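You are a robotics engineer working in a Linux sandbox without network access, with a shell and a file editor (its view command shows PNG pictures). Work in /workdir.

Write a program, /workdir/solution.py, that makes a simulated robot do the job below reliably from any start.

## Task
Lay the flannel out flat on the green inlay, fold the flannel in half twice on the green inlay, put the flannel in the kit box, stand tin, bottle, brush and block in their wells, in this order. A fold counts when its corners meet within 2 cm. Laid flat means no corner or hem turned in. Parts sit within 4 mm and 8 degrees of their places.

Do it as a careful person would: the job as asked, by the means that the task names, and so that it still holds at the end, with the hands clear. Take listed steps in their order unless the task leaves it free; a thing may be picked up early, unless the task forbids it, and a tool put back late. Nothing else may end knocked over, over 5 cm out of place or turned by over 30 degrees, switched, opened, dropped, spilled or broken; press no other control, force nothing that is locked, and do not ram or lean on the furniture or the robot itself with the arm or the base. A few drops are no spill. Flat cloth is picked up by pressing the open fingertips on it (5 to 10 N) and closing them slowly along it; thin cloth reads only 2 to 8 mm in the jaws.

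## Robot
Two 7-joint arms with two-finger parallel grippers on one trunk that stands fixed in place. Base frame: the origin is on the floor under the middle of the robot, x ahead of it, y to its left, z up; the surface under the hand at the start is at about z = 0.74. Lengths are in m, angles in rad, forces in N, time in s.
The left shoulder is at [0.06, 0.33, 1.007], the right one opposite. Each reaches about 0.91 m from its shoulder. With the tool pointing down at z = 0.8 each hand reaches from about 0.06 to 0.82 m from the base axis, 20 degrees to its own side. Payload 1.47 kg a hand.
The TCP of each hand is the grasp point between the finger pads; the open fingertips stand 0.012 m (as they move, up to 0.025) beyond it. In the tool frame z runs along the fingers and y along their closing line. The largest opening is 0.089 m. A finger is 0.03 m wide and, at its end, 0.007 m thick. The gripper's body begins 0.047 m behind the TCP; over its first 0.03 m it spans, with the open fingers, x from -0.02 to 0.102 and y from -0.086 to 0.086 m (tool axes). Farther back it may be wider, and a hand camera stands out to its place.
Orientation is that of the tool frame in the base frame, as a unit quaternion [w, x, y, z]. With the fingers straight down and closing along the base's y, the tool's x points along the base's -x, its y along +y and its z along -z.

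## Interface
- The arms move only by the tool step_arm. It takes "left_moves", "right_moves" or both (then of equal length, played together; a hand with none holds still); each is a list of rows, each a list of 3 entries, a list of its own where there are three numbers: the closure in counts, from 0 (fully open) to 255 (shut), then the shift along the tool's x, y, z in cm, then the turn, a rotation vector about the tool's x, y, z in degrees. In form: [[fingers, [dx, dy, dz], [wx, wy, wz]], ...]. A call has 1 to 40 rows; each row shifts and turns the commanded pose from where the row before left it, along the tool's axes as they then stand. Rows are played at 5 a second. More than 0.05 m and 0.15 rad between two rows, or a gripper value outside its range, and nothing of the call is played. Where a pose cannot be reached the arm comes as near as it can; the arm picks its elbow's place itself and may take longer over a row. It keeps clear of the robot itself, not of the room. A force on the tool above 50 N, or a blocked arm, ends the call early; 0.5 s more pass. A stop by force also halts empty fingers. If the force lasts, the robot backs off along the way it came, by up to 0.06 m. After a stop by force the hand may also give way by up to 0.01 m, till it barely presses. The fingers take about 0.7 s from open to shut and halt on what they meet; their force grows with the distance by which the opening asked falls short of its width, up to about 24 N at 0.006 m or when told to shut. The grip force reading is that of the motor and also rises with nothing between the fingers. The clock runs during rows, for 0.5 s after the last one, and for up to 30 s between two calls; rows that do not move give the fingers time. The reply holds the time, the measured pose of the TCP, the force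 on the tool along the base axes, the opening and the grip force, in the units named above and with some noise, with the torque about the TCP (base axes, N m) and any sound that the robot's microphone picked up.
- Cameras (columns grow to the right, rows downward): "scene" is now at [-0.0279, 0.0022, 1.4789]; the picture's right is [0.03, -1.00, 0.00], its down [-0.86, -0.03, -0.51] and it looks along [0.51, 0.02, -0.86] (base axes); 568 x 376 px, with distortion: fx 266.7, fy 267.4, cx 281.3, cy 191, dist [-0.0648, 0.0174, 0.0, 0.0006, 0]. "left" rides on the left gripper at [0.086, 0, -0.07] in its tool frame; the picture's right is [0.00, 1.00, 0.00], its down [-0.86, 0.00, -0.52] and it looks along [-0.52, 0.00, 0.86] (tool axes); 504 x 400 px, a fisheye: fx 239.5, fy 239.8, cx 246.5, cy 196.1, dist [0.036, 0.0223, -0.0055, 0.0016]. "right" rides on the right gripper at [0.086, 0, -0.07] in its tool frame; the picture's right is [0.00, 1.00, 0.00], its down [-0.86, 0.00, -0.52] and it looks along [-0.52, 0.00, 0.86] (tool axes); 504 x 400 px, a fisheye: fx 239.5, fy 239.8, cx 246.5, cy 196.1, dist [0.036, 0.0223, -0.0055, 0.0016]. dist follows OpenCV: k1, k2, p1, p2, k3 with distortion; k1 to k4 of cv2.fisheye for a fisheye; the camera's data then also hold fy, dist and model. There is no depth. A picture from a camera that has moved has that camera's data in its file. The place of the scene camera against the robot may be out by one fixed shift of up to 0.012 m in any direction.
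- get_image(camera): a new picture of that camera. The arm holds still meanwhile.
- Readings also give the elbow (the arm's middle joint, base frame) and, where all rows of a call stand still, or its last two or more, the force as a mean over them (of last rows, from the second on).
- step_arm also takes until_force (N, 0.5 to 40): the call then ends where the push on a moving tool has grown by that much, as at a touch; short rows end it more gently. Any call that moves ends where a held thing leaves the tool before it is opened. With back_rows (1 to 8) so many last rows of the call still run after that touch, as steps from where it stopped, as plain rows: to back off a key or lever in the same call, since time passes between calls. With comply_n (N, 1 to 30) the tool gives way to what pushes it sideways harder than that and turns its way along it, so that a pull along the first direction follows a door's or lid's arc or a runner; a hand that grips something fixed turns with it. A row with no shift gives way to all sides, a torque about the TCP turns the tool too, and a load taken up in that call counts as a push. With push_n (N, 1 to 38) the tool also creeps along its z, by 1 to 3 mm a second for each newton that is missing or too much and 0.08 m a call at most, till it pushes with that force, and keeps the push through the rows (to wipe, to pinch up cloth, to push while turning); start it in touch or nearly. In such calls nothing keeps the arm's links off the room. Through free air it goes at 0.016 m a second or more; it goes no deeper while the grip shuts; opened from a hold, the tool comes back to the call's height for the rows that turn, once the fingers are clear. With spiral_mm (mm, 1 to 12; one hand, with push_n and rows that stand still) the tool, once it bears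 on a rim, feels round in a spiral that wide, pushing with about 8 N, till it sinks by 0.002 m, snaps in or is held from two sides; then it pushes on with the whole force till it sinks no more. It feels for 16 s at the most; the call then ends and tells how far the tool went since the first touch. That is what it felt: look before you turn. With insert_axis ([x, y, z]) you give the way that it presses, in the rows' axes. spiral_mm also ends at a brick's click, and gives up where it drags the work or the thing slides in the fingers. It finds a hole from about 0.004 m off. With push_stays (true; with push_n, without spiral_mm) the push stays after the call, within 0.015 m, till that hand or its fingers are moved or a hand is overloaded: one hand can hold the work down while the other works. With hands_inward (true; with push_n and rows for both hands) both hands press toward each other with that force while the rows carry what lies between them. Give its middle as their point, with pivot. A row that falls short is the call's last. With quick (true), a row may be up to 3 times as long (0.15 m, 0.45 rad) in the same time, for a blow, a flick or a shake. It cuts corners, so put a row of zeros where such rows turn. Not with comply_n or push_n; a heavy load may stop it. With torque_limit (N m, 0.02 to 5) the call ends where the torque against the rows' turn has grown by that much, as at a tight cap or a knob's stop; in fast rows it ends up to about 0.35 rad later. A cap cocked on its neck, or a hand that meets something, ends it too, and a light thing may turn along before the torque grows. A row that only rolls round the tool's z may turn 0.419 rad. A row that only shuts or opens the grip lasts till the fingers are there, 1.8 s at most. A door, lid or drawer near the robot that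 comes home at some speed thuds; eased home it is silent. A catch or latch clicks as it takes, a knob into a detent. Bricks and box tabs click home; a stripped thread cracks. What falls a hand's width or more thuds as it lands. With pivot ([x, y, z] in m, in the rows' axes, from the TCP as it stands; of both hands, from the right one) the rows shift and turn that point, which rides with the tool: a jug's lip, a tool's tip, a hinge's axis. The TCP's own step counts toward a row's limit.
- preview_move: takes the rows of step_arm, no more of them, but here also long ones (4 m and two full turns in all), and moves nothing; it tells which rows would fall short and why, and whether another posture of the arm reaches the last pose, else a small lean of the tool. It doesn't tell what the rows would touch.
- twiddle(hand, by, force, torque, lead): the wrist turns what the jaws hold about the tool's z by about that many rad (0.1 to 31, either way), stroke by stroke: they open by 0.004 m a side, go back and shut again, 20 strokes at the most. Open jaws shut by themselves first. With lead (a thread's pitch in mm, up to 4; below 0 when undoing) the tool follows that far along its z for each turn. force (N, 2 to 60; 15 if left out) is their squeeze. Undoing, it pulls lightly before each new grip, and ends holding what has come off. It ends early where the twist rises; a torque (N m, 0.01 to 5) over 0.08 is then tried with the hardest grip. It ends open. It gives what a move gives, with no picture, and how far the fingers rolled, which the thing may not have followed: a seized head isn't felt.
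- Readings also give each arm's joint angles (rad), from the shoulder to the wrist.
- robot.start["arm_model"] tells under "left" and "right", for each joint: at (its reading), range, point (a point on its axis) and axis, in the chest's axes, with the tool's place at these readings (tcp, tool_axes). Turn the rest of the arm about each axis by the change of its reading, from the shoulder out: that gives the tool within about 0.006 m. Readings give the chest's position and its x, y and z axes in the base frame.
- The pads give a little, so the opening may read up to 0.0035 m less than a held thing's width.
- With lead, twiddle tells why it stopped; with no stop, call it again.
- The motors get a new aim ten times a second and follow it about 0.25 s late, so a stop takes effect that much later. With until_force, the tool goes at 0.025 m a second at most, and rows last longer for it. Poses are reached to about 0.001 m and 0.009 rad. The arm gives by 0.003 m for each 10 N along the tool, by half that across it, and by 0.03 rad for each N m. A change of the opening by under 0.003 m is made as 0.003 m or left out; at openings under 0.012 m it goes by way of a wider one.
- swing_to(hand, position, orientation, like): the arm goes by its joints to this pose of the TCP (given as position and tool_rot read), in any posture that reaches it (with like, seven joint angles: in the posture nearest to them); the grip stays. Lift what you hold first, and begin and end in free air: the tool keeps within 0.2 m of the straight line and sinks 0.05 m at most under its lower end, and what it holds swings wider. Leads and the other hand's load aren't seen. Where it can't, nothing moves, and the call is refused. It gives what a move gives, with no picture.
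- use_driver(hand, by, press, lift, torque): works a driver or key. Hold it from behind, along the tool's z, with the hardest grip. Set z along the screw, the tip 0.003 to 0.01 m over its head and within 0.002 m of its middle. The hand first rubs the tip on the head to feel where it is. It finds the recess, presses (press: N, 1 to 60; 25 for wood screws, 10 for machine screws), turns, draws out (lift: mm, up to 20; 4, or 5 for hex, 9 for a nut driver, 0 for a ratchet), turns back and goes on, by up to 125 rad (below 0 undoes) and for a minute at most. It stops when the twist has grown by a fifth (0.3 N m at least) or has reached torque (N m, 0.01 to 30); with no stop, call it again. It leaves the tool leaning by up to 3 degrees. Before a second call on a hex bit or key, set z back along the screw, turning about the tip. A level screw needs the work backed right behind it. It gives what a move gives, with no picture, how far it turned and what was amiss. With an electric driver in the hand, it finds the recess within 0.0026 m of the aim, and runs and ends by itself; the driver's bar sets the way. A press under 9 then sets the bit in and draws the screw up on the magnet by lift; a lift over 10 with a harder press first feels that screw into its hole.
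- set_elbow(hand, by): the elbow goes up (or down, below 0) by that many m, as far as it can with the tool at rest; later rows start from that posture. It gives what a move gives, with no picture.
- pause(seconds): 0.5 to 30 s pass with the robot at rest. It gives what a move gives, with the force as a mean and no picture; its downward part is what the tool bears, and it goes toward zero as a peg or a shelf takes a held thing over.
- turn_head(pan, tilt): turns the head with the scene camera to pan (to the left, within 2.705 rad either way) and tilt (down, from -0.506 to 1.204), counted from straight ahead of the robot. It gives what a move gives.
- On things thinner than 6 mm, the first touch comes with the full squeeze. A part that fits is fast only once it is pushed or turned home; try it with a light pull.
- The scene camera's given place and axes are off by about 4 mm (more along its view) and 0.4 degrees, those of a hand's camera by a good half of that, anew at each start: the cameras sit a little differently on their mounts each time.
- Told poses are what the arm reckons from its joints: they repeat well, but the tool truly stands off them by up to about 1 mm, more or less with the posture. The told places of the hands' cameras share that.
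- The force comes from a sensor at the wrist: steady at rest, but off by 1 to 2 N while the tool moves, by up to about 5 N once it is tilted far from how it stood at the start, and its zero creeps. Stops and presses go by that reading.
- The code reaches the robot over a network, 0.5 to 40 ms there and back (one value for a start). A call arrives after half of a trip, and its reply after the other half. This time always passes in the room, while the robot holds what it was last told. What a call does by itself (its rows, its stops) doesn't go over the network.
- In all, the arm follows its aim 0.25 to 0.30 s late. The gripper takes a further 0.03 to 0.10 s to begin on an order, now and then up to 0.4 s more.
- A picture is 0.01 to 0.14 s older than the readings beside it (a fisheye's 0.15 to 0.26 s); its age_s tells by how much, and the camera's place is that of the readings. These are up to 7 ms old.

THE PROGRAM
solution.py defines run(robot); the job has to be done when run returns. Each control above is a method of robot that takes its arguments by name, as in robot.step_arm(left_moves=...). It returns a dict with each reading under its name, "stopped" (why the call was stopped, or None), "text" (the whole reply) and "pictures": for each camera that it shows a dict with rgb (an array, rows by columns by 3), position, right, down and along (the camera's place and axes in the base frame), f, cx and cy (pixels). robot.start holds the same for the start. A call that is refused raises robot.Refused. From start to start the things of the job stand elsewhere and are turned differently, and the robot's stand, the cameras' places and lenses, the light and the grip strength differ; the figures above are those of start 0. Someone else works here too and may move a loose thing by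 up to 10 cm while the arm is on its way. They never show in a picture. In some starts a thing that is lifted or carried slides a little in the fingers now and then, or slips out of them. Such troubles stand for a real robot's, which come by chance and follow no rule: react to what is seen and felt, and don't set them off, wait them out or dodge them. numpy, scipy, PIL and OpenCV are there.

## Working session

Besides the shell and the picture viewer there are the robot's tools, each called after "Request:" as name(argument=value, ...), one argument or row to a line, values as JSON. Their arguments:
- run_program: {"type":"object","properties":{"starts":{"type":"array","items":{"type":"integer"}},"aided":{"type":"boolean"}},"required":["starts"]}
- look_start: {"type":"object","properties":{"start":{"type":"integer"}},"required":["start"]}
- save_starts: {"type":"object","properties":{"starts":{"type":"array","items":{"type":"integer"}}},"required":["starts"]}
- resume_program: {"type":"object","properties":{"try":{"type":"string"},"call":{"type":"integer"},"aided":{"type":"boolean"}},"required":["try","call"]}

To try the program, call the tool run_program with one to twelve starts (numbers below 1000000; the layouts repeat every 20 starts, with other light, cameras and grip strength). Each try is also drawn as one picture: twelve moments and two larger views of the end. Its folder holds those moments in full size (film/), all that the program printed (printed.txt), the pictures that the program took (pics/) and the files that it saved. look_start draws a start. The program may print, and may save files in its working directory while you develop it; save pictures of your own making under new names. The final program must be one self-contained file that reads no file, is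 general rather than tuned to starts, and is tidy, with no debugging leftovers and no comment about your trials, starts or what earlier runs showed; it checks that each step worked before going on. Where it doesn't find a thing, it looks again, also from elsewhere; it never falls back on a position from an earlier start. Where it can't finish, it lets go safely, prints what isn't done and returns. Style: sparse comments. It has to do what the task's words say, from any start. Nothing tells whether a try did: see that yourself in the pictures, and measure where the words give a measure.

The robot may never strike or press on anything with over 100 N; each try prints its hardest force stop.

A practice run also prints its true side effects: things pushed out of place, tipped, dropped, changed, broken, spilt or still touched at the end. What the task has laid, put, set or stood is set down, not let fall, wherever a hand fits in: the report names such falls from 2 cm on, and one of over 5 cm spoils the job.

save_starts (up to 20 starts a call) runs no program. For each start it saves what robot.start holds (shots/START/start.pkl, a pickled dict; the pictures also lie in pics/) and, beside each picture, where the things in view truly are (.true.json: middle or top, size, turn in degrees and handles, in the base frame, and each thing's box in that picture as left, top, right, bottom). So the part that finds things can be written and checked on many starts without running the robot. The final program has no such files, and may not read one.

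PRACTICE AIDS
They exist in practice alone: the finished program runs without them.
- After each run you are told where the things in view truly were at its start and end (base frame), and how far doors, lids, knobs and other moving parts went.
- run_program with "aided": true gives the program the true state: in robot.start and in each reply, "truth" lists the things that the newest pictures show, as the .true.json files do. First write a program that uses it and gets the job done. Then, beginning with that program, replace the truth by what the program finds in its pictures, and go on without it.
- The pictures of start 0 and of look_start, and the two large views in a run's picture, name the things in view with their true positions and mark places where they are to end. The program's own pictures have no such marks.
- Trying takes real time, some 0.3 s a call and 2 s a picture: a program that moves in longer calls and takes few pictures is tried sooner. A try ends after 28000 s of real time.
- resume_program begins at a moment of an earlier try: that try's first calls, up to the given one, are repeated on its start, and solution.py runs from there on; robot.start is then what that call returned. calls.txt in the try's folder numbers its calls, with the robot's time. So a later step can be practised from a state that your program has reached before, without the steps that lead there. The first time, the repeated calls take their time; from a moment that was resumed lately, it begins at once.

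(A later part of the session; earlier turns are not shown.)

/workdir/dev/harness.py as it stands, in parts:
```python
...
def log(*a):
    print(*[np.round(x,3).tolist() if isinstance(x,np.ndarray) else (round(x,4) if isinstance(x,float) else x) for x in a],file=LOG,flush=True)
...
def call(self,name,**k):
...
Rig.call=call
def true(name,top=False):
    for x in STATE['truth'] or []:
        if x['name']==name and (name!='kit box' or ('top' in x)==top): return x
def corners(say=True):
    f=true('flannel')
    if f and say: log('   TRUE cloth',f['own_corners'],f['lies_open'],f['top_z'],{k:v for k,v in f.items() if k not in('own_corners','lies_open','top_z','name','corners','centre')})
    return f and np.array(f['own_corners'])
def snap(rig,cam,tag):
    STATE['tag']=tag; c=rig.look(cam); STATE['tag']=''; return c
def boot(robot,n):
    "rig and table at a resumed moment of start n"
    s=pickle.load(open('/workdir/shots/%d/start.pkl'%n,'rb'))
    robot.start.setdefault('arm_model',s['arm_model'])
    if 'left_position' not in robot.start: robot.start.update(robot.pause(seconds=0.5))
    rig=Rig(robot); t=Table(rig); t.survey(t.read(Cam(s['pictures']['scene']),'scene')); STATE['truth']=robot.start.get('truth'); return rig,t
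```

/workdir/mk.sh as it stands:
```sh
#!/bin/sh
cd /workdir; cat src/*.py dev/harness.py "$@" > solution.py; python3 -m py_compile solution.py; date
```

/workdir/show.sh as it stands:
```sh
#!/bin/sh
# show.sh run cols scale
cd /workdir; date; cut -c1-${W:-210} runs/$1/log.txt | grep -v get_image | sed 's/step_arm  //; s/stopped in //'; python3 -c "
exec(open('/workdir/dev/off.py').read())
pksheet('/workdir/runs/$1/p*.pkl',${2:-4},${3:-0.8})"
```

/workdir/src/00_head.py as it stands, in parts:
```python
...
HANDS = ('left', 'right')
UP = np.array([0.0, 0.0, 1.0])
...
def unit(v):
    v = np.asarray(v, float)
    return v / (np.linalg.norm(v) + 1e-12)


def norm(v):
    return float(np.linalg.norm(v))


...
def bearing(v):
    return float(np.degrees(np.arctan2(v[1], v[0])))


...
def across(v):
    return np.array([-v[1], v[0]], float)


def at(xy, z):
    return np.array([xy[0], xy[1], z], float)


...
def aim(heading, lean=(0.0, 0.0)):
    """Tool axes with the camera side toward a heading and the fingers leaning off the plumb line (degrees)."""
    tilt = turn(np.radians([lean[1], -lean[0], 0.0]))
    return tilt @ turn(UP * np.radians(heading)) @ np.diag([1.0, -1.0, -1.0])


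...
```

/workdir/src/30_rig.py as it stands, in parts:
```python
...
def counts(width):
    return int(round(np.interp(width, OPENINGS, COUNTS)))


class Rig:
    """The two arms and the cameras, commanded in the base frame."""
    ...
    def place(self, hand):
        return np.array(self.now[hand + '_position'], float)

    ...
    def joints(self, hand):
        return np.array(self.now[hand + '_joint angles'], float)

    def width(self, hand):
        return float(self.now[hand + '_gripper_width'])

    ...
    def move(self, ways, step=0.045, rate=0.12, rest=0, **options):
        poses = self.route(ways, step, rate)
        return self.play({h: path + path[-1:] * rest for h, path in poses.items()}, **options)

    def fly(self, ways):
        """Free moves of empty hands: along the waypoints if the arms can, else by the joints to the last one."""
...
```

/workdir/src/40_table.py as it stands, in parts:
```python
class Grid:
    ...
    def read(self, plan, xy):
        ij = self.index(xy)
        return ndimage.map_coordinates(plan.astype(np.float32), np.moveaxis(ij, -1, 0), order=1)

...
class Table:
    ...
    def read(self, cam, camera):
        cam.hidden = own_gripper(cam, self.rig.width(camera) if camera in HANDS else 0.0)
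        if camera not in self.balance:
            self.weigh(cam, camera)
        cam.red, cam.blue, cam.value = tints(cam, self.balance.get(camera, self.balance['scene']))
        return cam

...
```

Request:
resume_program(
  try="008_start8",
  call=56,
  aided=true,
)

```text
start 8: the program ran to its end; ended at 126 s after 16 calls; force stops 0; side effects: none; picture: runs/010_start8/film.png
truly, at the start (base frame, m): flannel middle [0.505, 0.189, 0.755], its own corners [[0.61, 0.185, 0.741], [0.507, 0.177, 0.741], [0.357, 0.114, 0.741], [0.549, 0.271, 0.741]], 30% lying open; green inlay top [0.52, 0.2, 0.74], turned -90.0 degrees; kit box top [0.423, -0.146, 0.746], turned -177.0 degrees; kit box middle [0.425, -0.179, 0.755], turned -177.0 degrees; polish tin middle [0.626, -0.235, 0.763], turned 130.0 degrees; cleaner bottle middle [0.721, -0.258, 0.751], turned -88.0 degrees; round brush middle [0.633, -0.134, 0.773], turned -20.0 degrees; buffing block middle [0.63, -0.048, 0.776], turned 11.0 degrees; small goods board middle [0.644, -0.16, 0.743], turned -88.0 degrees
truly, at the end (base frame, m): flannel middle [0.462, 0.205, 0.742], its own corners [[0.622, 0.059, 0.741], [0.602, 0.368, 0.741], [0.305, 0.356, 0.748], [0.322, 0.045, 0.743]], 94% lying open; green inlay top [0.52, 0.2, 0.74], turned -90.0 degrees; kit box top [0.423, -0.146, 0.746], turned -177.0 degrees; kit box middle [0.425, -0.179, 0.755], turned -177.0 degrees; polish tin middle [0.626, -0.235, 0.763], turned 130.0 degrees; cleaner bottle middle [0.721, -0.258, 0.751], turned -88.0 degrees; round brush middle [0.633, -0.134, 0.773], turned -20.0 degrees; buffing block middle [0.63, -0.048, 0.776], turned 11.0 degrees; small goods board middle [0.644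, -0.16, 0.743], turned -88.0 degrees
```

```bash
cd /workdir && ./show.sh 010_start8 4 1
```

```text
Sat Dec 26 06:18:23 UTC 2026
   TRUE cloth [[0.616, 0.056, 0.741], [0.589, 0.368, 0.741], [0.289, 0.351, 0.749], [0.31, 0.047, 0.743]] 0.96 0.75 {}
# 2 t=112.2 (3)   l [0.5743, 0.3505, 0.8206] F[0.0, -0.1, 0.0] w0.0296/0.0 r [0.5967, 0.0641, 0.8198] F[0.2, 0.2, 0.2] w0.032/0.0
# 3 t=114.0 (4)   l [0.5744, 0.3505, 0.7675] F[0.0, -0.1, -0.2] w0.0296/0.0 r [0.596, 0.0638, 0.7672] F[0.1, 0.0, 0.2] w0.0288/0.1
# 4 t=115.8 (8)   l [0.5765, 0.3501, 0.7657] F[-0.8, -0.4, 6.4] w0.0/22.3 r [0.5969, 0.0656, 0.7655] F[-0.6, -0.5, 7.3] w0.0/22.4
# 5 t=116.7 (4) row 1 (left hand): the held thing left the tool; the commanded pose is now the measured one  l [0.575, 0.3502, 0.7758] F[0.1, 0.0, -0.3] w0.0/22.7 r [0.5955, 0.064, 0.7742] 
   TRUE cloth [[0.622, 0.059, 0.741], [0.602, 0.368, 0.741], [0.302, 0.354, 0.749], [0.322, 0.043, 0.743]] 0.94 0.75 {}
# 8 t=120.5 (6)   l [0.3052, 0.336, 0.7728] F[0.3, 0.2, -0.3] w0.0/22.7 r [0.3091, 0.0572, 0.7726] F[0.1, -0.3, -0.2] w0.0/22.3
   TRUE cloth [[0.622, 0.059, 0.741], [0.602, 0.368, 0.741], [0.302, 0.354, 0.749], [0.322, 0.043, 0.743]] 0.94 0.75 {}
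# 11 t=121.8 (3)   l [0.3062, 0.3364, 0.7728] F[0.0, 0.1, -0.2] w0.024/0.1 r [0.3018, 0.0562, 0.772] F[0.3, 0.1, 0.0] w0.024/0.0
   TRUE cloth [[0.622, 0.059, 0.741], [0.602, 0.368, 0.741], [0.31, 0.36, 0.748], [0.322, 0.045, 0.743]] 0.94 0.75 {}
# 12 t=122.5 (2)   l [0.306, 0.3361, 0.8123] F[-0.1, 0.0, -0.3] w0.024/0.2 r [0.3011, 0.056, 0.8115] F[0.1, -0.1, -0.1] w0.024/0.0
# 15 t=126.2 (5)   l [0.3702, 0.204, 0.9599] F[0.0, -0.4, -0.4] w0.03/0.0 r [0.4299, -0.0665, 0.9798] F[0.1, 0.1, 0.2] w0.03/0.1
   TRUE cloth [[0.622, 0.059, 0.741], [0.602, 0.368, 0.741], [0.305, 0.356, 0.748], [0.322, 0.045, 0.743]] 0.94 0.75 {}
```

View /tmp/a.png

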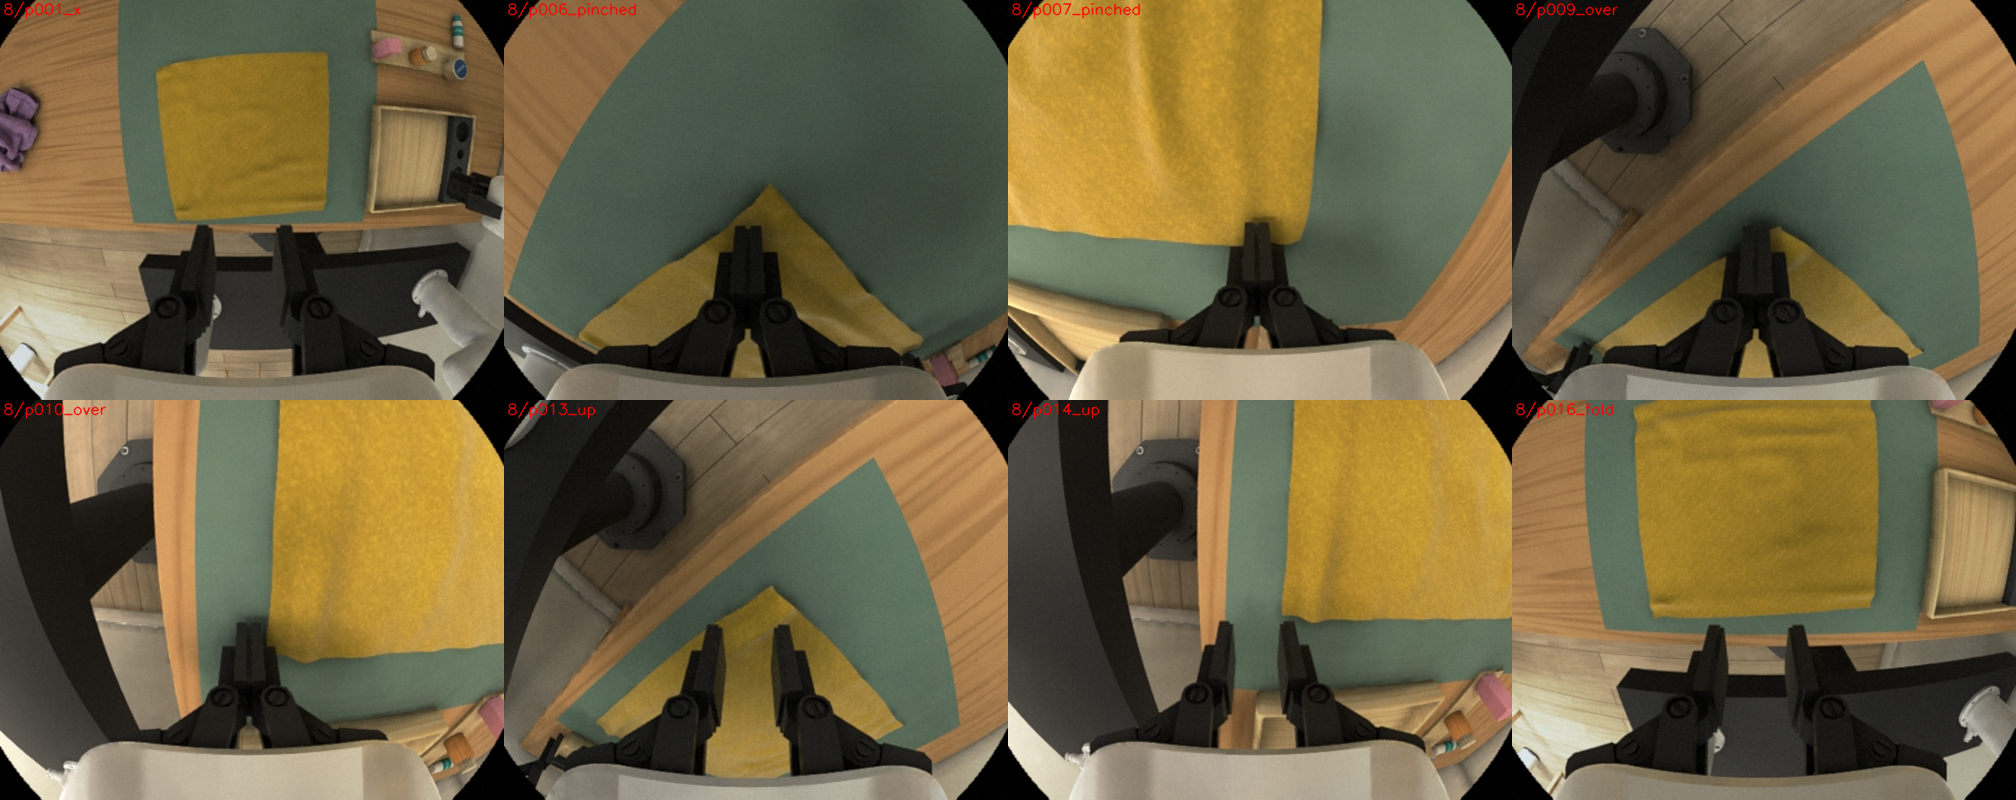

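```bash
cd /workdir && cat > dev/e8.py <<'E'
TESTS=[(0.03,6,7),(0.03,3,7),(0.04,9,7),(0.03,6,10),(0.03,6,5),(0.04,0,7),(0.03,0,7),(0.024,4,7)]
def run(robot):
    rig,t=boot(robot,8); G=t.mid; T=t.z; sg={'left':1,'right':-1}
    for n,(W,NR,F) in enumerate(TESTS):
        snap(rig,'left','x') if n in(0,4) else rig.call('pause',seconds=0.5); C=corners(False)[:,:2]
        o=np.argsort(C[:,0]); near=sorted(o[:2],key=lambda k:-C[k,1]); far=sorted(o[2:],key=lambda k:-C[k,1])
        u=[0,0.2,0.4,0.6,0.8,0.1,0.3,0.5][n]
        P={}
        for i,h in enumerate(HANDS):
            d=unit(C[near[i]]-C[far[i]]); P[h]=C[far[i]]+d*(W/2+0.005+u*0.28)+np.array([0,-sg[h]*0.012])
        R=aim(90)
        rig.fly({h:[(at(P[h],T+0.05),R,W)] for h in P})
        rig.move({h:[(at(P[h],T+0.027),R)] for h in P},step=0.012)
        rig.call('step_arm',push_n=F,**{h+'_moves':[[counts(w),[0,0,0],[0,0,0]] for w in [W]*2+list(np.linspace(W,0.0125,NR+1)[1:])+[0,0]] for h in P})
        for h in P: rig.opening[h]=0.0
        rig.move({h:[(rig.place(h)+UP*0.02,None)] for h in P})
        log('RESULT',W,NR,F,[rig.width(h) for h in P])
        rig.move({h:[(at(rig.place(h),T+0.027),R)] for h in P},step=0.012)
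        ws=[0.0]+list(np.linspace(0.014,W+0.004,4))+[W+0.004] if min(rig.width(h) for h in P)>0.001 else [W]
        rig.call('step_arm',**({'push_n':5} if len(ws)>1 else {}),**{h+'_moves':[[counts(w),[0,0,0],[0,0,0]] for w in ws] for h in P})
        for h in P: rig.opening[h]=ws[-1]
        rig.move({h:[(rig.place(h)+UP*0.025,None)] for h in P})
    snap(rig,'left','x'); corners()
E
./mk.sh dev/e8.py
```

```text
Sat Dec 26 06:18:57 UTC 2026
```

Request:
resume_program(
  try="008_start8",
  call=56,
  aided=true,
)

```text
start 8: the program ran to its end; ended at 240 s after 65 calls; force stops 0; side effects: none; picture: runs/011_start8/film.png
truly, at the start (base frame, m): flannel middle [0.505, 0.189, 0.755], its own corners [[0.61, 0.185, 0.741], [0.507, 0.177, 0.741], [0.357, 0.114, 0.741], [0.549, 0.271, 0.741]], 30% lying open; green inlay top [0.52, 0.2, 0.74], turned -90.0 degrees; kit box top [0.423, -0.146, 0.746], turned -177.0 degrees; kit box middle [0.425, -0.179, 0.755], turned -177.0 degrees; polish tin middle [0.626, -0.235, 0.763], turned 130.0 degrees; cleaner bottle middle [0.721, -0.258, 0.751], turned -88.0 degrees; round brush middle [0.633, -0.134, 0.773], turned -20.0 degrees; buffing block middle [0.63, -0.048, 0.776], turned 11.0 degrees; small goods board middle [0.644, -0.16, 0.743], turned -88.0 degrees
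truly, at the end (base frame, m): flannel middle [0.454, 0.202, 0.744], its own corners [[0.569, 0.032, 0.741], [0.596, 0.342, 0.741], [0.337, 0.372, 0.745], [0.319, 0.063, 0.743]], 82% lying open; green inlay top [0.52, 0.2, 0.74], turned -90.0 degrees; kit box top [0.423, -0.146, 0.746], turned -177.0 degrees; kit box middle [0.425, -0.179, 0.755], turned -177.0 degrees; polish tin middle [0.626, -0.235, 0.763], turned 130.0 degrees; cleaner bottle middle [0.721, -0.258, 0.751], turned -88.0 degrees; round brush middle [0.633, -0.134, 0.773], turned -20.0 degrees; buffing block middle [0.63, -0.048, 0.776], turned 11.0 degrees; small goods board middle [0.644, -0.16, 0.743], turned -88.0 degrees; purple t-shirt middle [0.513, 0.78, 0.772], its own corners (two of the hem, then the upper outer ends) [[0.434, 0.775, 0.741], [0.506, 0.784, 0.741], [0.562, 0.681, 0.741], [0.458, 0.856, 0.741]], the middle of its top edge [0.597, 0.757, 0.745], 20% lying open
```

```bash
cd /workdir && ./show.sh 011_start8 4 1 | grep -B3 "RESULT\|TRUE" | grep -v "^--"
```

```text
# 3 t=113.2 (2)   l [0.5687, 0.3546, 0.7674] F[0.1, -0.2, 0.0] w0.0296/0.0 r [0.5954, 0.0672, 0.7663] F[0.2, 0.0, -0.1] w0.032/0.1
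# 4 t=120.7 (25)   l [0.571, 0.3548, 0.766] F[-0.6, 0.4, 7.6] w0.002/27.5 r [0.5969, 0.0692, 0.7658] F[-0.2, -0.1, 7.4] w0.0016/0.4
# 5 t=122.0 (6)   l [0.5692, 0.3547, 0.781] F[0.1, 0.1, -0.3] w0.002/27.9 r [0.5959, 0.0674, 0.7807] F[-0.1, -0.2, 0.0] w0.0/22.9
RESULT 0.03 6 7 [0.002, 0.0]
# 11 t=128.2 (3)   l [0.5248, 0.3529, 0.767] F[0.0, 0.0, -0.3] w0.03/0.0 r [0.5462, 0.0673, 0.7672] F[0.0, 0.0, 0.1] w0.03/0.1
# 12 t=135.6 (29)   l [0.5271, 0.3525, 0.7661] F[-0.1, -0.7, 6.8] w0.0028/4.5 r [0.5476, 0.0688, 0.7659] F[0.5, 0.7, 6.4] w0.0024/5.5
# 13 t=136.5 (5)   l [0.525, 0.3528, 0.7812] F[0.1, -0.1, 0.0] w0.002/2.9 r [0.5462, 0.0672, 0.7806] F[0.2, 0.1, -0.1] w0.0024/4.6
RESULT 0.03 3 7 [0.002, 0.0024]
# 19 t=146.0 (2)   l [0.4629, 0.3501, 0.7661] F[0.1, 0.0, 0.0] w0.0408/0.0 r [0.484, 0.0657, 0.7672] F[-0.1, -0.2, 0.2] w0.0408/0.0
# 20 t=160.4 (49)   l [0.4641, 0.3501, 0.766] F[0.5, 0.5, 5.1] w0.0024/3.5 r [0.4853, 0.0669, 0.766] F[1.0, 0.3, 6.0] w0.002/28.0
# 21 t=161.3 (5)   l [0.4631, 0.3501, 0.7826] F[0.0, -0.2, -0.2] w0.0024/3.0 r [0.4839, 0.065, 0.7817] F[0.1, 0.3, 0.0] w0.002/27.8
RESULT 0.04 9 7 [0.0024, 0.002]
# 27 t=168.3 (3)   l [0.4106, 0.3451, 0.767] F[0.1, -0.2, 0.0] w0.03/0.0 r [0.4251, 0.0613, 0.7674] F[-0.2, 0.0, 0.3] w0.0304/0.0
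# 28 t=178.9 (48)   l [0.4136, 0.3456, 0.766] F[0.2, 1.1, 10.0] w0.002/28.4 r [0.426, 0.0638, 0.7667] F[-0.6, -0.7, 9.6] w0.0028/6.8
# 29 t=179.8 (6)   l [0.4112, 0.3457, 0.781] F[0.2, -0.1, -0.4] w0.002/28.1 r [0.4246, 0.0616, 0.7803] F[-0.1, 0.2, 0.0] w0.0024/4.7
RESULT 0.03 6 10 [0.002, 0.0024]
# 35 t=186.0 (2)   l [0.359, 0.3415, 0.7673] F[0.2, -0.2, 0.0] w0.03/0.1 r [0.3298, 0.0628, 0.7672] F[0.1, 0.0, -0.1] w0.03/0.0
# 36 t=195.4 (30)   l [0.3589, 0.3411, 0.766] F[0.8, 0.0, 1.7] w0.002/27.5 r [0.3308, 0.0637, 0.7654] F[0.2, -1.7, 5.8] w0.0/22.3
# 37 t=196.3 (5)   l [0.3579, 0.3414, 0.7841] F[0.4, -0.1, -0.2] w0.002/27.9 r [0.3294, 0.0626, 0.7822] F[-0.1, 0.0, -0.5] w0.0/22.4
RESULT 0.03 6 5 [0.002, 0.0]
# 43 t=202.8 (3)   l [0.5512, 0.333, 0.7673] F[0.4, -0.2, 0.4] w0.04/0.1 r [0.5197, 0.0477, 0.7668] F[-0.2, 0.1, 0.2] w0.0404/0.1
# 44 t=204.6 (7)   l [0.5523, 0.3324, 0.766] F[0.3, -0.8, 6.4] w0.002/28.1 r [0.5208, 0.05, 0.7658] F[-1.5, 0.0, 7.2] w0.002/27.6
# 45 t=205.5 (4)   l [0.5502, 0.3337, 0.7814] F[0.3, -0.3, -0.2] w0.002/27.9 r [0.5198, 0.0477, 0.7816] F[-0.2, 0.1, 0.0] w0.002/27.9
RESULT 0.04 0 7 [0.002, 0.002]
# 51 t=212.9 (2)   l [0.4931, 0.3415, 0.7669] F[0.4, 0.0, 0.1] w0.0308/0.1 r [0.4828, 0.0544, 0.7669] F[0.0, 0.1, 0.3] w0.0304/0.0
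# 52 t=219.1 (25)   l [0.4947, 0.3403, 0.766] F[0.2, -0.5, 6.6] w0.0024/3.8 r [0.4849, 0.0562, 0.7658] F[0.5, -0.3, 7.0] w0.002/11.5
# 53 t=219.9 (4)   l [0.492, 0.341, 0.7814] F[0.1, -0.3, -0.2] w0.0024/3.0 r [0.483, 0.0539, 0.7806] F[0.1, -0.1, -0.3] w0.002/10.8
RESULT 0.03 0 7 [0.0024, 0.002]
# 59 t=226.9 (2)   l [0.4391, 0.3438, 0.7671] F[0.2, -0.2, 0.0] w0.0244/0.1 r [0.413, 0.056, 0.7668] F[0.2, 0.1, 0.0] w0.0244/0.1
# 60 t=234.7 (23)   l [0.4399, 0.344, 0.7663] F[-1.0, 0.0, 6.5] w0.0036/4.1 r [0.4139, 0.0575, 0.7657] F[-0.9, -0.9, 7.2] w0.0032/3.4
# 61 t=236.0 (4)   l [0.4384, 0.3435, 0.7824] F[0.3, -0.3, -0.1] w0.0016/28.2 r [0.4131, 0.0564, 0.7816] F[0.1, 0.1, 0.0] w0.002/27.6
RESULT 0.024 4 7 [0.0016, 0.002]
# 62 t=237.0 (3)   l [0.4387, 0.3435, 0.7679] F[0.0, -0.4, 1.8] w0.0016/27.7 r [0.4134, 0.0565, 0.7687] F[0.0, 0.4, 1.7] w0.002/28.4
# 63 t=238.9 (5)   l [0.4391, 0.3436, 0.7663] F[-0.1, -0.2, 4.0] w0.028/0.0 r [0.4141, 0.0568, 0.7664] F[0.0, -0.9, 5.4] w0.028/0.1
# 64 t=239.7 (2)   l [0.4383, 0.3436, 0.789] F[0.3, -0.2, -0.1] w0.0284/0.0 r [0.4127, 0.0558, 0.7876] F[-0.4, -0.1, -0.3] w0.028/0.0
   TRUE cloth [[0.569, 0.032, 0.741], [0.596, 0.342, 0.741], [0.337, 0.372, 0.745], [0.319, 0.063, 0.743]] 0.82 0.758 {}
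```

```bash
cd /workdir; cat > dev/e9.py <<'E'
ONE=True
def run(robot):
    rig,t=boot(robot,8); G=t.mid; T=t.z; sg={'left':1,'right':-1}; W=0.04
    def overview(tag):
        p=at(G+[-0.16,0],T+0.22); q=at(G+[-0.1,-0.27],T+0.24)
        rig.fly({'left':[(p,aim(0,(13,0)),0.03)],'right':[(q,aim(0),0.03)]}); snap(rig,'left',tag); return corners()
    def pinch(P,hd):
        R={h:aim(hd[h]) for h in P}
        rig.fly({h:[(at(P[h],T+0.08),R[h],W)] for h in P})
        rig.move({h:[(at(P[h],T+0.04),R[h]),(at(P[h],T+0.028),None)] for h in P},step=0.03)
        rig.call('step_arm',push_n=8,**{h+'_moves':[[counts(w),[0,0,0],[0,0,0]] for w in [W]*2+[0.027,0.014,0,0]] for h in P})
        for h in P: rig.opening[h]=0.0
    def lay(P,hd,d,tag,roll=30):
        rig.move({h:[(at(P[h],T+0.10),None),(at(P[h]-d*0.07,T+0.185),None)] for h in P},step=0.025,rest=1); corners(); snap(rig,'scene',tag+'up')
        rig.move({h:[(at(P[h]+d*(u-0.07),T+z),aim(hd[h],-d*roll*r)) for u,z,r in [(0.03,0.15,0),(0.10,0.085,0.3),(0.15,0.05,0.7),(0.185,0.036,1)]] for h in P},step=0.025); corners(); snap(rig,'right',tag+'laid')
        rig.move({h:[(None,None,0.02),(rig.place(h)+at(d*0.025,0.03),None),(rig.place(h)+at(d*0.03,0.08),None)] for h in P}); snap(rig,'right',tag+'free')
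        return overview(tag)[:,:2]
    snap(rig,'left','x'); C=corners()[:,:2]
    o=np.argsort(C[:,0]); near=sorted(o[:2],key=lambda k:-C[k,1]); far=sorted(o[2:],key=lambda k:-C[k,1])
    a,b=(C[near[0]]+C[far[0]])/2,(C[near[1]]+C[far[1]])/2; e=unit(a-b)
    P={'left':a-0.013*e,'right':b+0.013*e}; hd={h:bearing(e) for h in P}; pinch(P,hd)
    d=-across(e); C=lay(P,hd,d,'f1')
    a,b=(C[near[0]]+C[far[0]])/2,(C[near[1]]+C[far[1]])/2; e=unit(a-b); d=-across(e)
    P={'right':(a+b)/2+d*0.07}; hd={'right':bearing(d)}
    rig.fly({'left':[(at(G+[-0.1,0.3],T+0.24),aim(0))]})
    pinch(P,hd); lay(P,hd,-e,'f2')
E
./mk.sh dev/e9.py
```

```text
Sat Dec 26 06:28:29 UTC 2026
```

Request:
resume_program(
  try="008_start8",
  call=56,
  aided=true,
)

```text
start 8: the program ran to its end; ended at 153 s after 24 calls; force stops 0; side effects: none; picture: runs/012_start8/film.png
truly, at the start (base frame, m): flannel middle [0.505, 0.189, 0.755], its own corners [[0.61, 0.185, 0.741], [0.507, 0.177, 0.741], [0.357, 0.114, 0.741], [0.549, 0.271, 0.741]], 30% lying open; green inlay top [0.52, 0.2, 0.74], turned -90.0 degrees; kit box top [0.423, -0.146, 0.746], turned -177.0 degrees; kit box middle [0.425, -0.179, 0.755], turned -177.0 degrees; polish tin middle [0.626, -0.235, 0.763], turned 130.0 degrees; cleaner bottle middle [0.721, -0.258, 0.751], turned -88.0 degrees; round brush middle [0.633, -0.134, 0.773], turned -20.0 degrees; buffing block middle [0.63, -0.048, 0.776], turned 11.0 degrees; small goods board middle [0.644, -0.16, 0.743], turned -88.0 degrees
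truly, at the end (base frame, m): flannel middle [0.475, 0.178, 0.748], its own corners [[0.446, 0.101, 0.741], [0.415, 0.28, 0.744], [0.388, 0.234, 0.746], [0.401, 0.188, 0.743]], 27% lying open; green inlay top [0.52, 0.2, 0.74], turned -90.0 degrees; kit box top [0.423, -0.146, 0.746], turned -177.0 degrees; kit box middle [0.425, -0.179, 0.755], turned -177.0 degrees; polish tin middle [0.626, -0.235, 0.763], turned 130.0 degrees; cleaner bottle middle [0.721, -0.258, 0.751], turned -88.0 degrees; round brush middle [0.633, -0.134, 0.773], turned -20.0 degrees; buffing block middle [0.63, -0.048, 0.776], turned 11.0 degrees; small goods board middle [0.644, -0.16, 0.743], turned -88.0 degrees
```

```bash
cd /workdir && ./show.sh 012_start8 4 0.9
```

```text
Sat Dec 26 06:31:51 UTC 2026
   TRUE cloth [[0.616, 0.056, 0.741], [0.589, 0.368, 0.741], [0.289, 0.351, 0.749], [0.31, 0.047, 0.743]] 0.96 0.75 {}
# 2 t=112.0 (3)   l [0.4405, 0.3462, 0.8195] F[0.4, -0.1, 0.0] w0.0404/0.0 r [0.4622, 0.0644, 0.8192] F[0.2, 0.1, 0.1] w0.0388/0.0
# 3 t=113.2 (2)   l [0.4398, 0.3463, 0.7689] F[0.0, 0.0, 0.0] w0.0404/0.0 r [0.4615, 0.0645, 0.7677] F[0.0, 0.0, 0.1] w0.0388/0.1
# 4 t=120.6 (30)   l [0.4415, 0.3461, 0.766] F[-1.0, 0.5, 6.6] w0.002/27.5 r [0.4623, 0.0658, 0.766] F[-1.2, 0.3, 8.1] w0.0044/6.1
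# 5 t=123.0 (12)   l [0.3695, 0.342, 0.9225] F[0.0, -0.1, -0.3] w0.002/27.9 r [0.3923, 0.0584, 0.9203] F[0.0, 0.1, -0.2] w0.002/28.1
   TRUE cloth [[0.399, 0.039, 0.758], [0.38, 0.352, 0.758], [0.365, 0.359, 0.758], [0.376, 0.049, 0.755]] 0.08 0.91 {}
# 7 t=126.4 (20)   l [0.5364, 0.355, 0.7835] F[0.0, 0.8, -0.3] w0.002/27.8 r [0.5529, 0.071, 0.7856] F[0.2, 0.0, -0.2] w0.002/27.6
   TRUE cloth [[0.416, 0.04, 0.741], [0.39, 0.353, 0.743], [0.389, 0.36, 0.748], [0.412, 0.049, 0.744]] 0.48 0.774 {}
# 9 t=127.7 (6)   l [0.5614, 0.3565, 0.8142] F[0.1, 0.7, 0.2] w0.0208/0.0 r [0.5538, 0.0698, 0.7871] F[0.1, -0.1, 0.0] w0.0208/0.1
# 11 t=130.4 (6)   l [0.3711, 0.2032, 0.9597] F[-0.1, -0.2, -0.1] w0.0304/0.0 r [0.4304, -0.0666, 0.9802] F[0.3, 0.3, 0.1] w0.0292/0.1
   TRUE cloth [[0.416, 0.04, 0.741], [0.39, 0.353, 0.744], [0.389, 0.36, 0.748], [0.412, 0.05, 0.744]] 0.5 0.753 {}
# 13 t=132.8 (3)   l [0.4313, 0.503, 0.9802] F[0.2, -0.2, -0.2] w0.0304/0.1
# 14 t=134.4 (2)   r [0.4704, 0.2067, 0.8192] F[0.0, 0.2, -0.4] w0.0404/0.0
# 15 t=135.6 (2)   r [0.4729, 0.2062, 0.7689] F[0.2, 0.1, 0.1] w0.0404/0.0
# 16 t=143.2 (33)   r [0.4754, 0.2078, 0.766] F[-0.7, -1.3, 8.9] w0.0044/3.8
# 17 t=145.2 (10)   r [0.4655, 0.256, 0.8948] F[0.2, 0.1, -0.1] w0.002/27.3
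   TRUE cloth [[0.447, 0.111, 0.741], [0.393, 0.317, 0.742], [0.387, 0.302, 0.744], [0.399, 0.204, 0.742]] 0.27 0.882 {}
# 19 t=148.6 (19)   r [0.4804, 0.0914, 0.776] F[0.2, -0.2, 0.0] w0.002/28.4
   TRUE cloth [[0.446, 0.101, 0.741], [0.415, 0.28, 0.744], [0.388, 0.234, 0.746], [0.401, 0.188, 0.743]] 0.26 0.769 {}
# 21 t=150.3 (4)   r [0.483, 0.0622, 0.8566] F[0.3, 0.0, 0.0] w0.0208/0.1
# 23 t=152.7 (2)   l [0.3695, 0.2049, 0.9592] F[0.0, -0.4, -0.3] w0.0304/0.1 r [0.4301, -0.0671, 0.9796] F[0.0, 0.1, -0.1] w0.03/0.0
   TRUE cloth [[0.446, 0.101, 0.741], [0.415, 0.28, 0.744], [0.388, 0.234, 0.746], [0.401, 0.188, 0.743]] 0.27 0.77 {}
```

View /tmp/a.png

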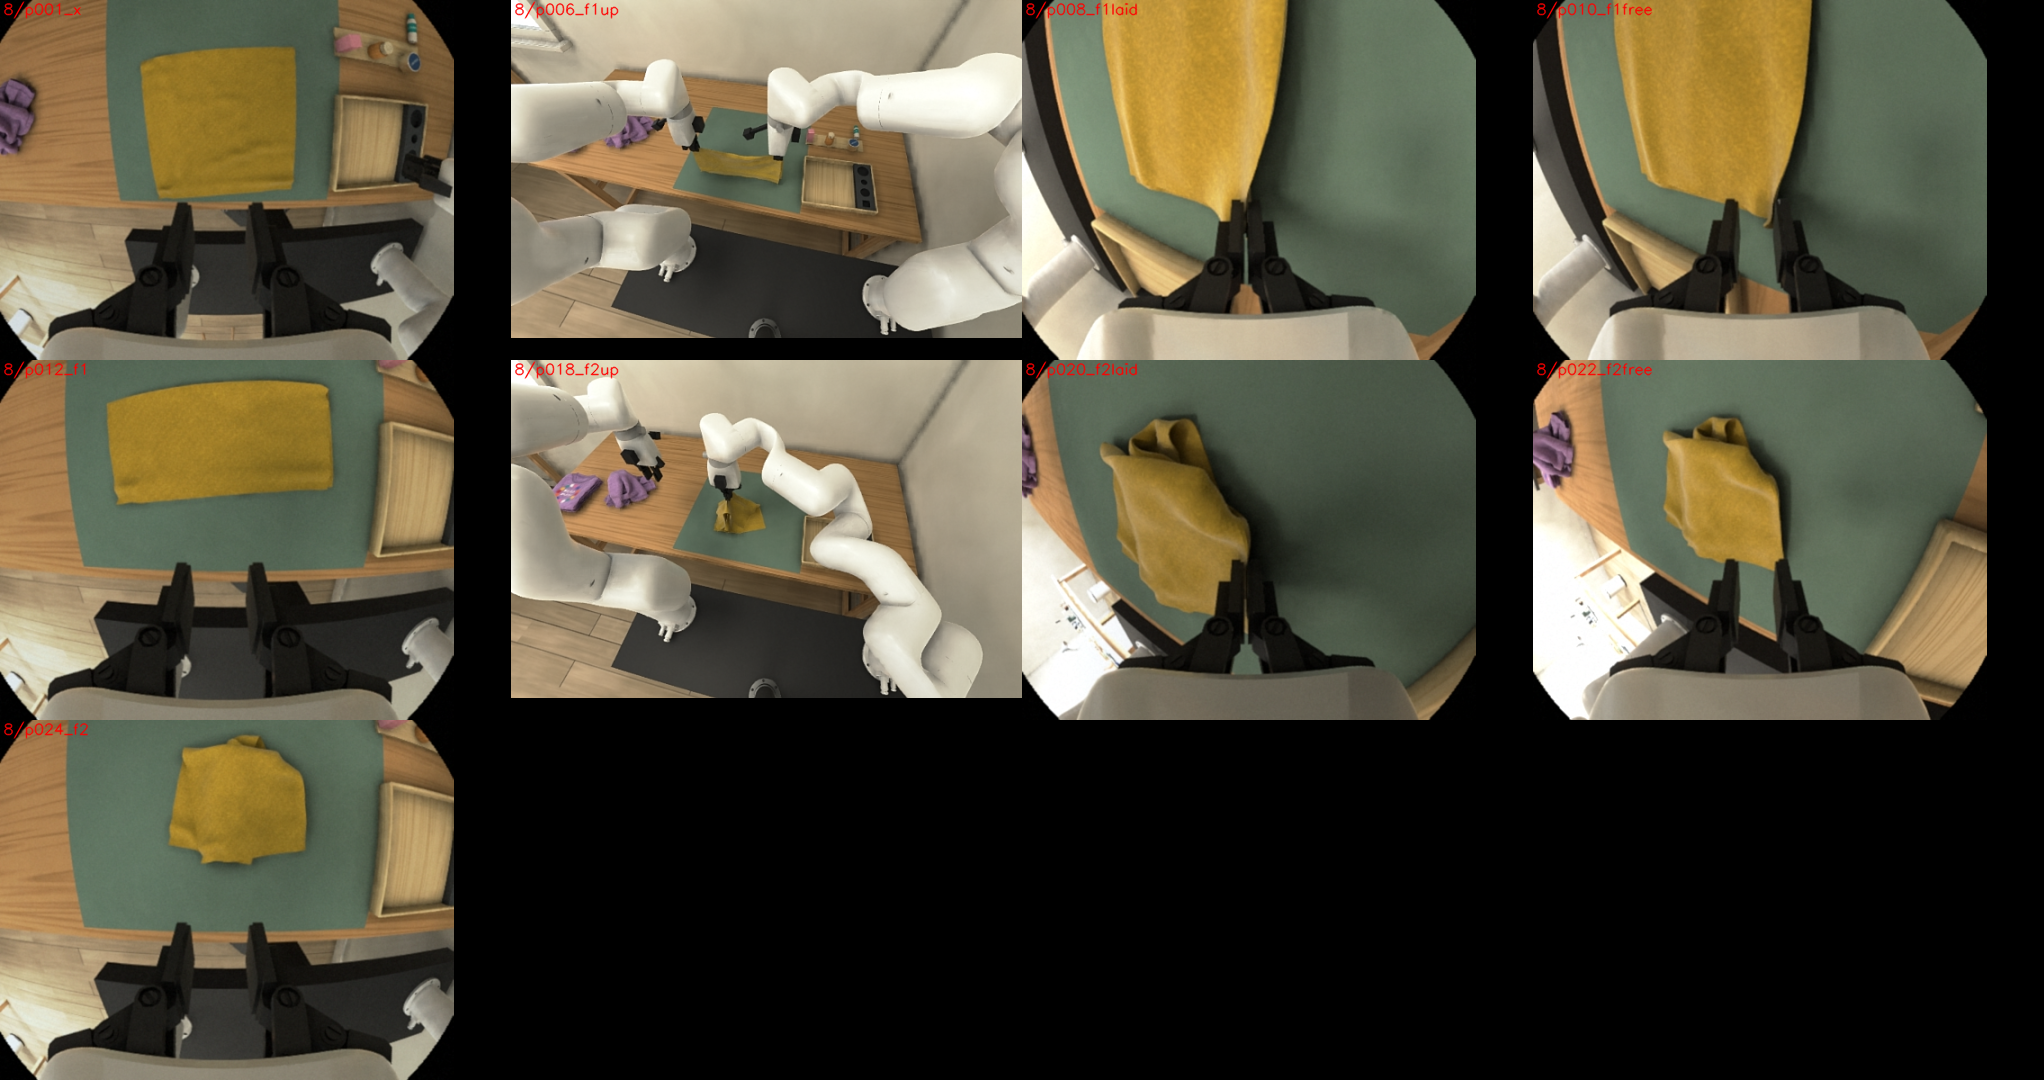

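```bash
cd /workdir
python3 - <<'E'
s=open('/workdir/dev/harness.py').read()
s=s.replace("def true(name","""_play=Rig.play
def play(self,poses,**k):
    why=_play(self,poses,**k)
    off={h:norm(self.place(h)-p[-1][0]) for h,p in poses.items()}
    if not why and max(off.values())>0.004 and not k.get('push_n'): log('   SHORT',{h:round(v,3) for h,v in off.items()},[l for l in self.now['text'].split('\\n') if not l.startswith(('left_','right_','chest','head','t:'))],*[self.joints(h) for h in off])
    return why
Rig.play=play
def true(name""")
open('/workdir/dev/harness.py','w').write(s)
E
cat > dev/e10.py <<'E'
TESTS=[(0.04,15,3,0.5),(0.04,25,3,0.25),(0.06,15,0,0.75)]
def run(robot):
    rig,t=boot(robot,8); G=t.mid; T=t.z; h='right'
    snap(rig,'left','x'); C=corners()[:,:2]
    rig.fly({'left':[(at(G+[-0.1,0.3],T+0.24),aim(0))]})
    for W,F,NR,u in TESTS:
        C=corners(False)[:,:2]; a,b=C[0],C[1]; d=-across(unit(b-a)); P=a+(b-a)*u+d*0.012; R=aim(bearing(-d))
        rig.fly({h:[(at(P,T+0.08),R,W)]})
        rig.move({h:[(at(P,T+0.04),R),(at(P,T+0.028),None)]},step=0.03)
        rig.call('step_arm',push_n=F,**{h+'_moves':[[counts(w),[0,0,0],[0,0,0]] for w in [W]*2+list(np.linspace(W,0.0135,NR+1)[1:])+[0,0]]})
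        rig.opening[h]=0.0
        rig.move({h:[(rig.place(h)+UP*0.04,None)]},step=0.015,rest=2); snap(rig,h,'up')
        log('RESULT',W,F,NR,rig.width(h)); corners()
        rig.move({h:[(at(P,T+0.028),R)]},step=0.012)
        rig.call('step_arm',push_n=6,**{h+'_moves':[[counts(w),[0,0,0],[0,0,0]] for w in [0.0]+list(np.linspace(0.014,W+0.004,4))+[W+0.004]]}); rig.opening[h]=W+0.004
        rig.move({h:[(rig.place(h)+UP*0.06,None)]}); snap(rig,h,'after'); corners()
E
./mk.sh dev/e10.py
```

```text
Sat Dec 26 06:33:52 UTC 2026
```

Request:
resume_program(
  try="012_start8",
  call=67,
  aided=true,
)

```text
start 8: the program ran to its end; ended at 179 s after 29 calls; force stops 0; side effects: none; picture: runs/013_start8/film.png
truly, at the start (base frame, m): flannel middle [0.505, 0.189, 0.755], its own corners [[0.61, 0.185, 0.741], [0.507, 0.177, 0.741], [0.357, 0.114, 0.741], [0.549, 0.271, 0.741]], 30% lying open; green inlay top [0.52, 0.2, 0.74], turned -90.0 degrees; kit box top [0.423, -0.146, 0.746], turned -177.0 degrees; kit box middle [0.425, -0.179, 0.755], turned -177.0 degrees; polish tin middle [0.626, -0.235, 0.763], turned 130.0 degrees; cleaner bottle middle [0.721, -0.258, 0.751], turned -88.0 degrees; round brush middle [0.633, -0.134, 0.773], turned -20.0 degrees; buffing block middle [0.63, -0.048, 0.776], turned 11.0 degrees; small goods board middle [0.644, -0.16, 0.743], turned -88.0 degrees
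truly, at the end (base frame, m): flannel middle [0.46, 0.21, 0.743], its own corners [[0.392, 0.06, 0.741], [0.37, 0.339, 0.742], [0.37, 0.343, 0.749], [0.394, 0.071, 0.745]], 48% lying open; green inlay top [0.52, 0.2, 0.74], turned -90.0 degrees; kit box top [0.423, -0.146, 0.746], turned -177.0 degrees; kit box middle [0.425, -0.179, 0.755], turned -177.0 degrees; polish tin middle [0.626, -0.235, 0.763], turned 130.0 degrees; cleaner bottle middle [0.721, -0.258, 0.751], turned -88.0 degrees; round brush middle [0.633, -0.134, 0.773], turned -20.0 degrees; buffing block middle [0.63, -0.048, 0.776], turned 11.0 degrees; purple t-shirt middle [0.513, 0.78, 0.772], its own corners (two of the hem, then the upper outer ends) [[0.434, 0.775, 0.741], [0.506, 0.784, 0.741], [0.562, 0.681, 0.741], [0.458, 0.856, 0.741]], the middle of its top edge [0.597, 0.757, 0.745], 20% lying open
```

```bash
cd /workdir && W=400 ./show.sh 013_start8 4 0.9
```

```text
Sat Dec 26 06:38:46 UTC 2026
   TRUE cloth [[0.416, 0.04, 0.741], [0.39, 0.353, 0.744], [0.389, 0.36, 0.748], [0.412, 0.05, 0.744]] 0.5 0.753 {}
# 2 t=132.9 (3)   l [0.4316, 0.5028, 0.98] F[-0.1, -0.1, -0.1] w0.0304/0.0
# 3 t=136.3 (3)   r [0.4149, 0.1989, 0.8208] F[0.3, -0.2, 0.1] w0.0404/0.1
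# 4 t=137.5 (3)   r [0.4155, 0.1974, 0.7676] F[0.1, 0.0, 0.1] w0.0404/0.1
# 5 t=144.9 (30)   r [0.4181, 0.2008, 0.7671] F[-0.5, -2.2, 15.4] w0.008/15.1
# 6 t=146.4 (7)   r [0.4154, 0.1977, 0.7957] F[0.1, 0.2, 0.0] w0.0044/4.1
   SHORT {'right': 0.012} ["right joints allow a turn about the tool's z of: [5.76, -1.222]"] [0.576, 0.841, 0.557, 1.438, -0.485, 0.998, -1.979]
RESULT 0.04 15 3 0.0044
   TRUE cloth [[0.397, 0.06, 0.741], [0.373, 0.327, 0.741], [0.372, 0.333, 0.747], [0.395, 0.075, 0.744]] 0.46 0.784 {}
# 8 t=147.6 (5)   r [0.4153, 0.1969, 0.768] F[0.2, 0.0, 1.2] w0.0044/4.1
# 9 t=150.2 (9)   r [0.4153, 0.1985, 0.7653] F[0.1, 0.0, 5.8] w0.044/0.2
# 10 t=151.3 (3)   r [0.4147, 0.1971, 0.8213] F[0.2, 0.1, -0.2] w0.044/0.1
   SHORT {'right': 0.004} ["right joints allow a turn about the tool's z of: [5.585, -1.222]"] [0.564, 0.799, 0.576, 1.435, -0.468, 1.04, -1.99]
   TRUE cloth [[0.411, 0.041, 0.741], [0.379, 0.345, 0.741], [0.38, 0.354, 0.747], [0.408, 0.054, 0.744]] 0.5 0.753 {}
# 12 t=152.5 (1)   r [0.4152, 0.1189, 0.8205] F[0.1, 0.4, 0.0] w0.0408/0.0
# 13 t=153.7 (2)   r [0.4148, 0.1177, 0.7681] F[0.1, -0.1, 0.4] w0.0408/0.1
# 14 t=161.0 (26)   r [0.4191, 0.1223, 0.7664] F[-0.4, -3.4, 23.9] w0.0076/6.6
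# 15 t=162.6 (8)   r [0.4151, 0.1179, 0.7901] F[0.0, -0.1, 0.0] w0.002/27.9
   SHORT {'right': 0.017} ["right joints allow a turn about the tool's z of: [5.934, -1.222]"] [0.379, 0.66, 0.6, 1.784, -0.475, 0.848, -2.053]
RESULT 0.04 25 3 0.002
   TRUE cloth [[0.401, 0.05, 0.741], [0.378, 0.343, 0.741], [0.378, 0.35, 0.748], [0.404, 0.078, 0.742]] 0.49 0.778 {}
# 17 t=163.6 (4)   r [0.4147, 0.1185, 0.768] F[-0.1, -0.3, -0.2] w0.002/27.6
# 18 t=166.2 (10)   r [0.4149, 0.1193, 0.7651] F[-0.8, -0.5, 5.4] w0.0444/0.1
# 19 t=167.2 (3)   r [0.4144, 0.1183, 0.821] F[0.1, -0.4, -0.3] w0.0444/0.0
   SHORT {'right': 0.004} ["right joints allow a turn about the tool's z of: [5.934, -1.222]"] [0.365, 0.607, 0.63, 1.772, -0.442, 0.913, -2.058]
   TRUE cloth [[0.404, 0.042, 0.741], [0.378, 0.343, 0.741], [0.378, 0.35, 0.748], [0.407, 0.054, 0.745]] 0.49 0.753 {}
# 21 t=168.4 (1)   r [0.3963, 0.269, 0.8211] F[-0.2, 0.1, 0.2] w0.0596/0.0
# 22 t=169.6 (2)   r [0.3973, 0.2687, 0.7681] F[0.0, 0.1, -0.1] w0.0596/0.1
# 23 t=172.9 (17)   r [0.3996, 0.2728, 0.7662] F[0.0, 0.6, 13.9] w0.0028/28.0
# 24 t=174.5 (7)   r [0.3979, 0.27, 0.794] F[0.0, 0.0, -0.4] w0.0028/27.4
   SHORT {'right': 0.013} ["right joints allow a turn about the tool's z of: [5.411, -1.222]"] [0.764, 1.045, 0.543, 1.058, -0.508, 1.155, -1.948]
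RESULT 0.06 15 0 0.0028
   TRUE cloth [[0.392, 0.059, 0.741], [0.369, 0.302, 0.741], [0.366, 0.305, 0.746], [0.395, 0.07, 0.745]] 0.44 0.789 {}
# 26 t=175.7 (6)   r [0.3965, 0.2685, 0.7681] F[0.0, -0.1, 0.5] w0.0028/28.1
# 27 t=178.3 (10)   r [0.3966, 0.2682, 0.7616] F[-0.5, -0.9, 3.5] w0.0648/0.2
# 28 t=179.3 (3)   r [0.3963, 0.2676, 0.8187] F[0.0, -0.3, 0.0] w0.0644/0.0
   TRUE cloth [[0.392, 0.06, 0.741], [0.37, 0.339, 0.742], [0.37, 0.343, 0.749], [0.394, 0.071, 0.745]] 0.48 0.765 {}
```

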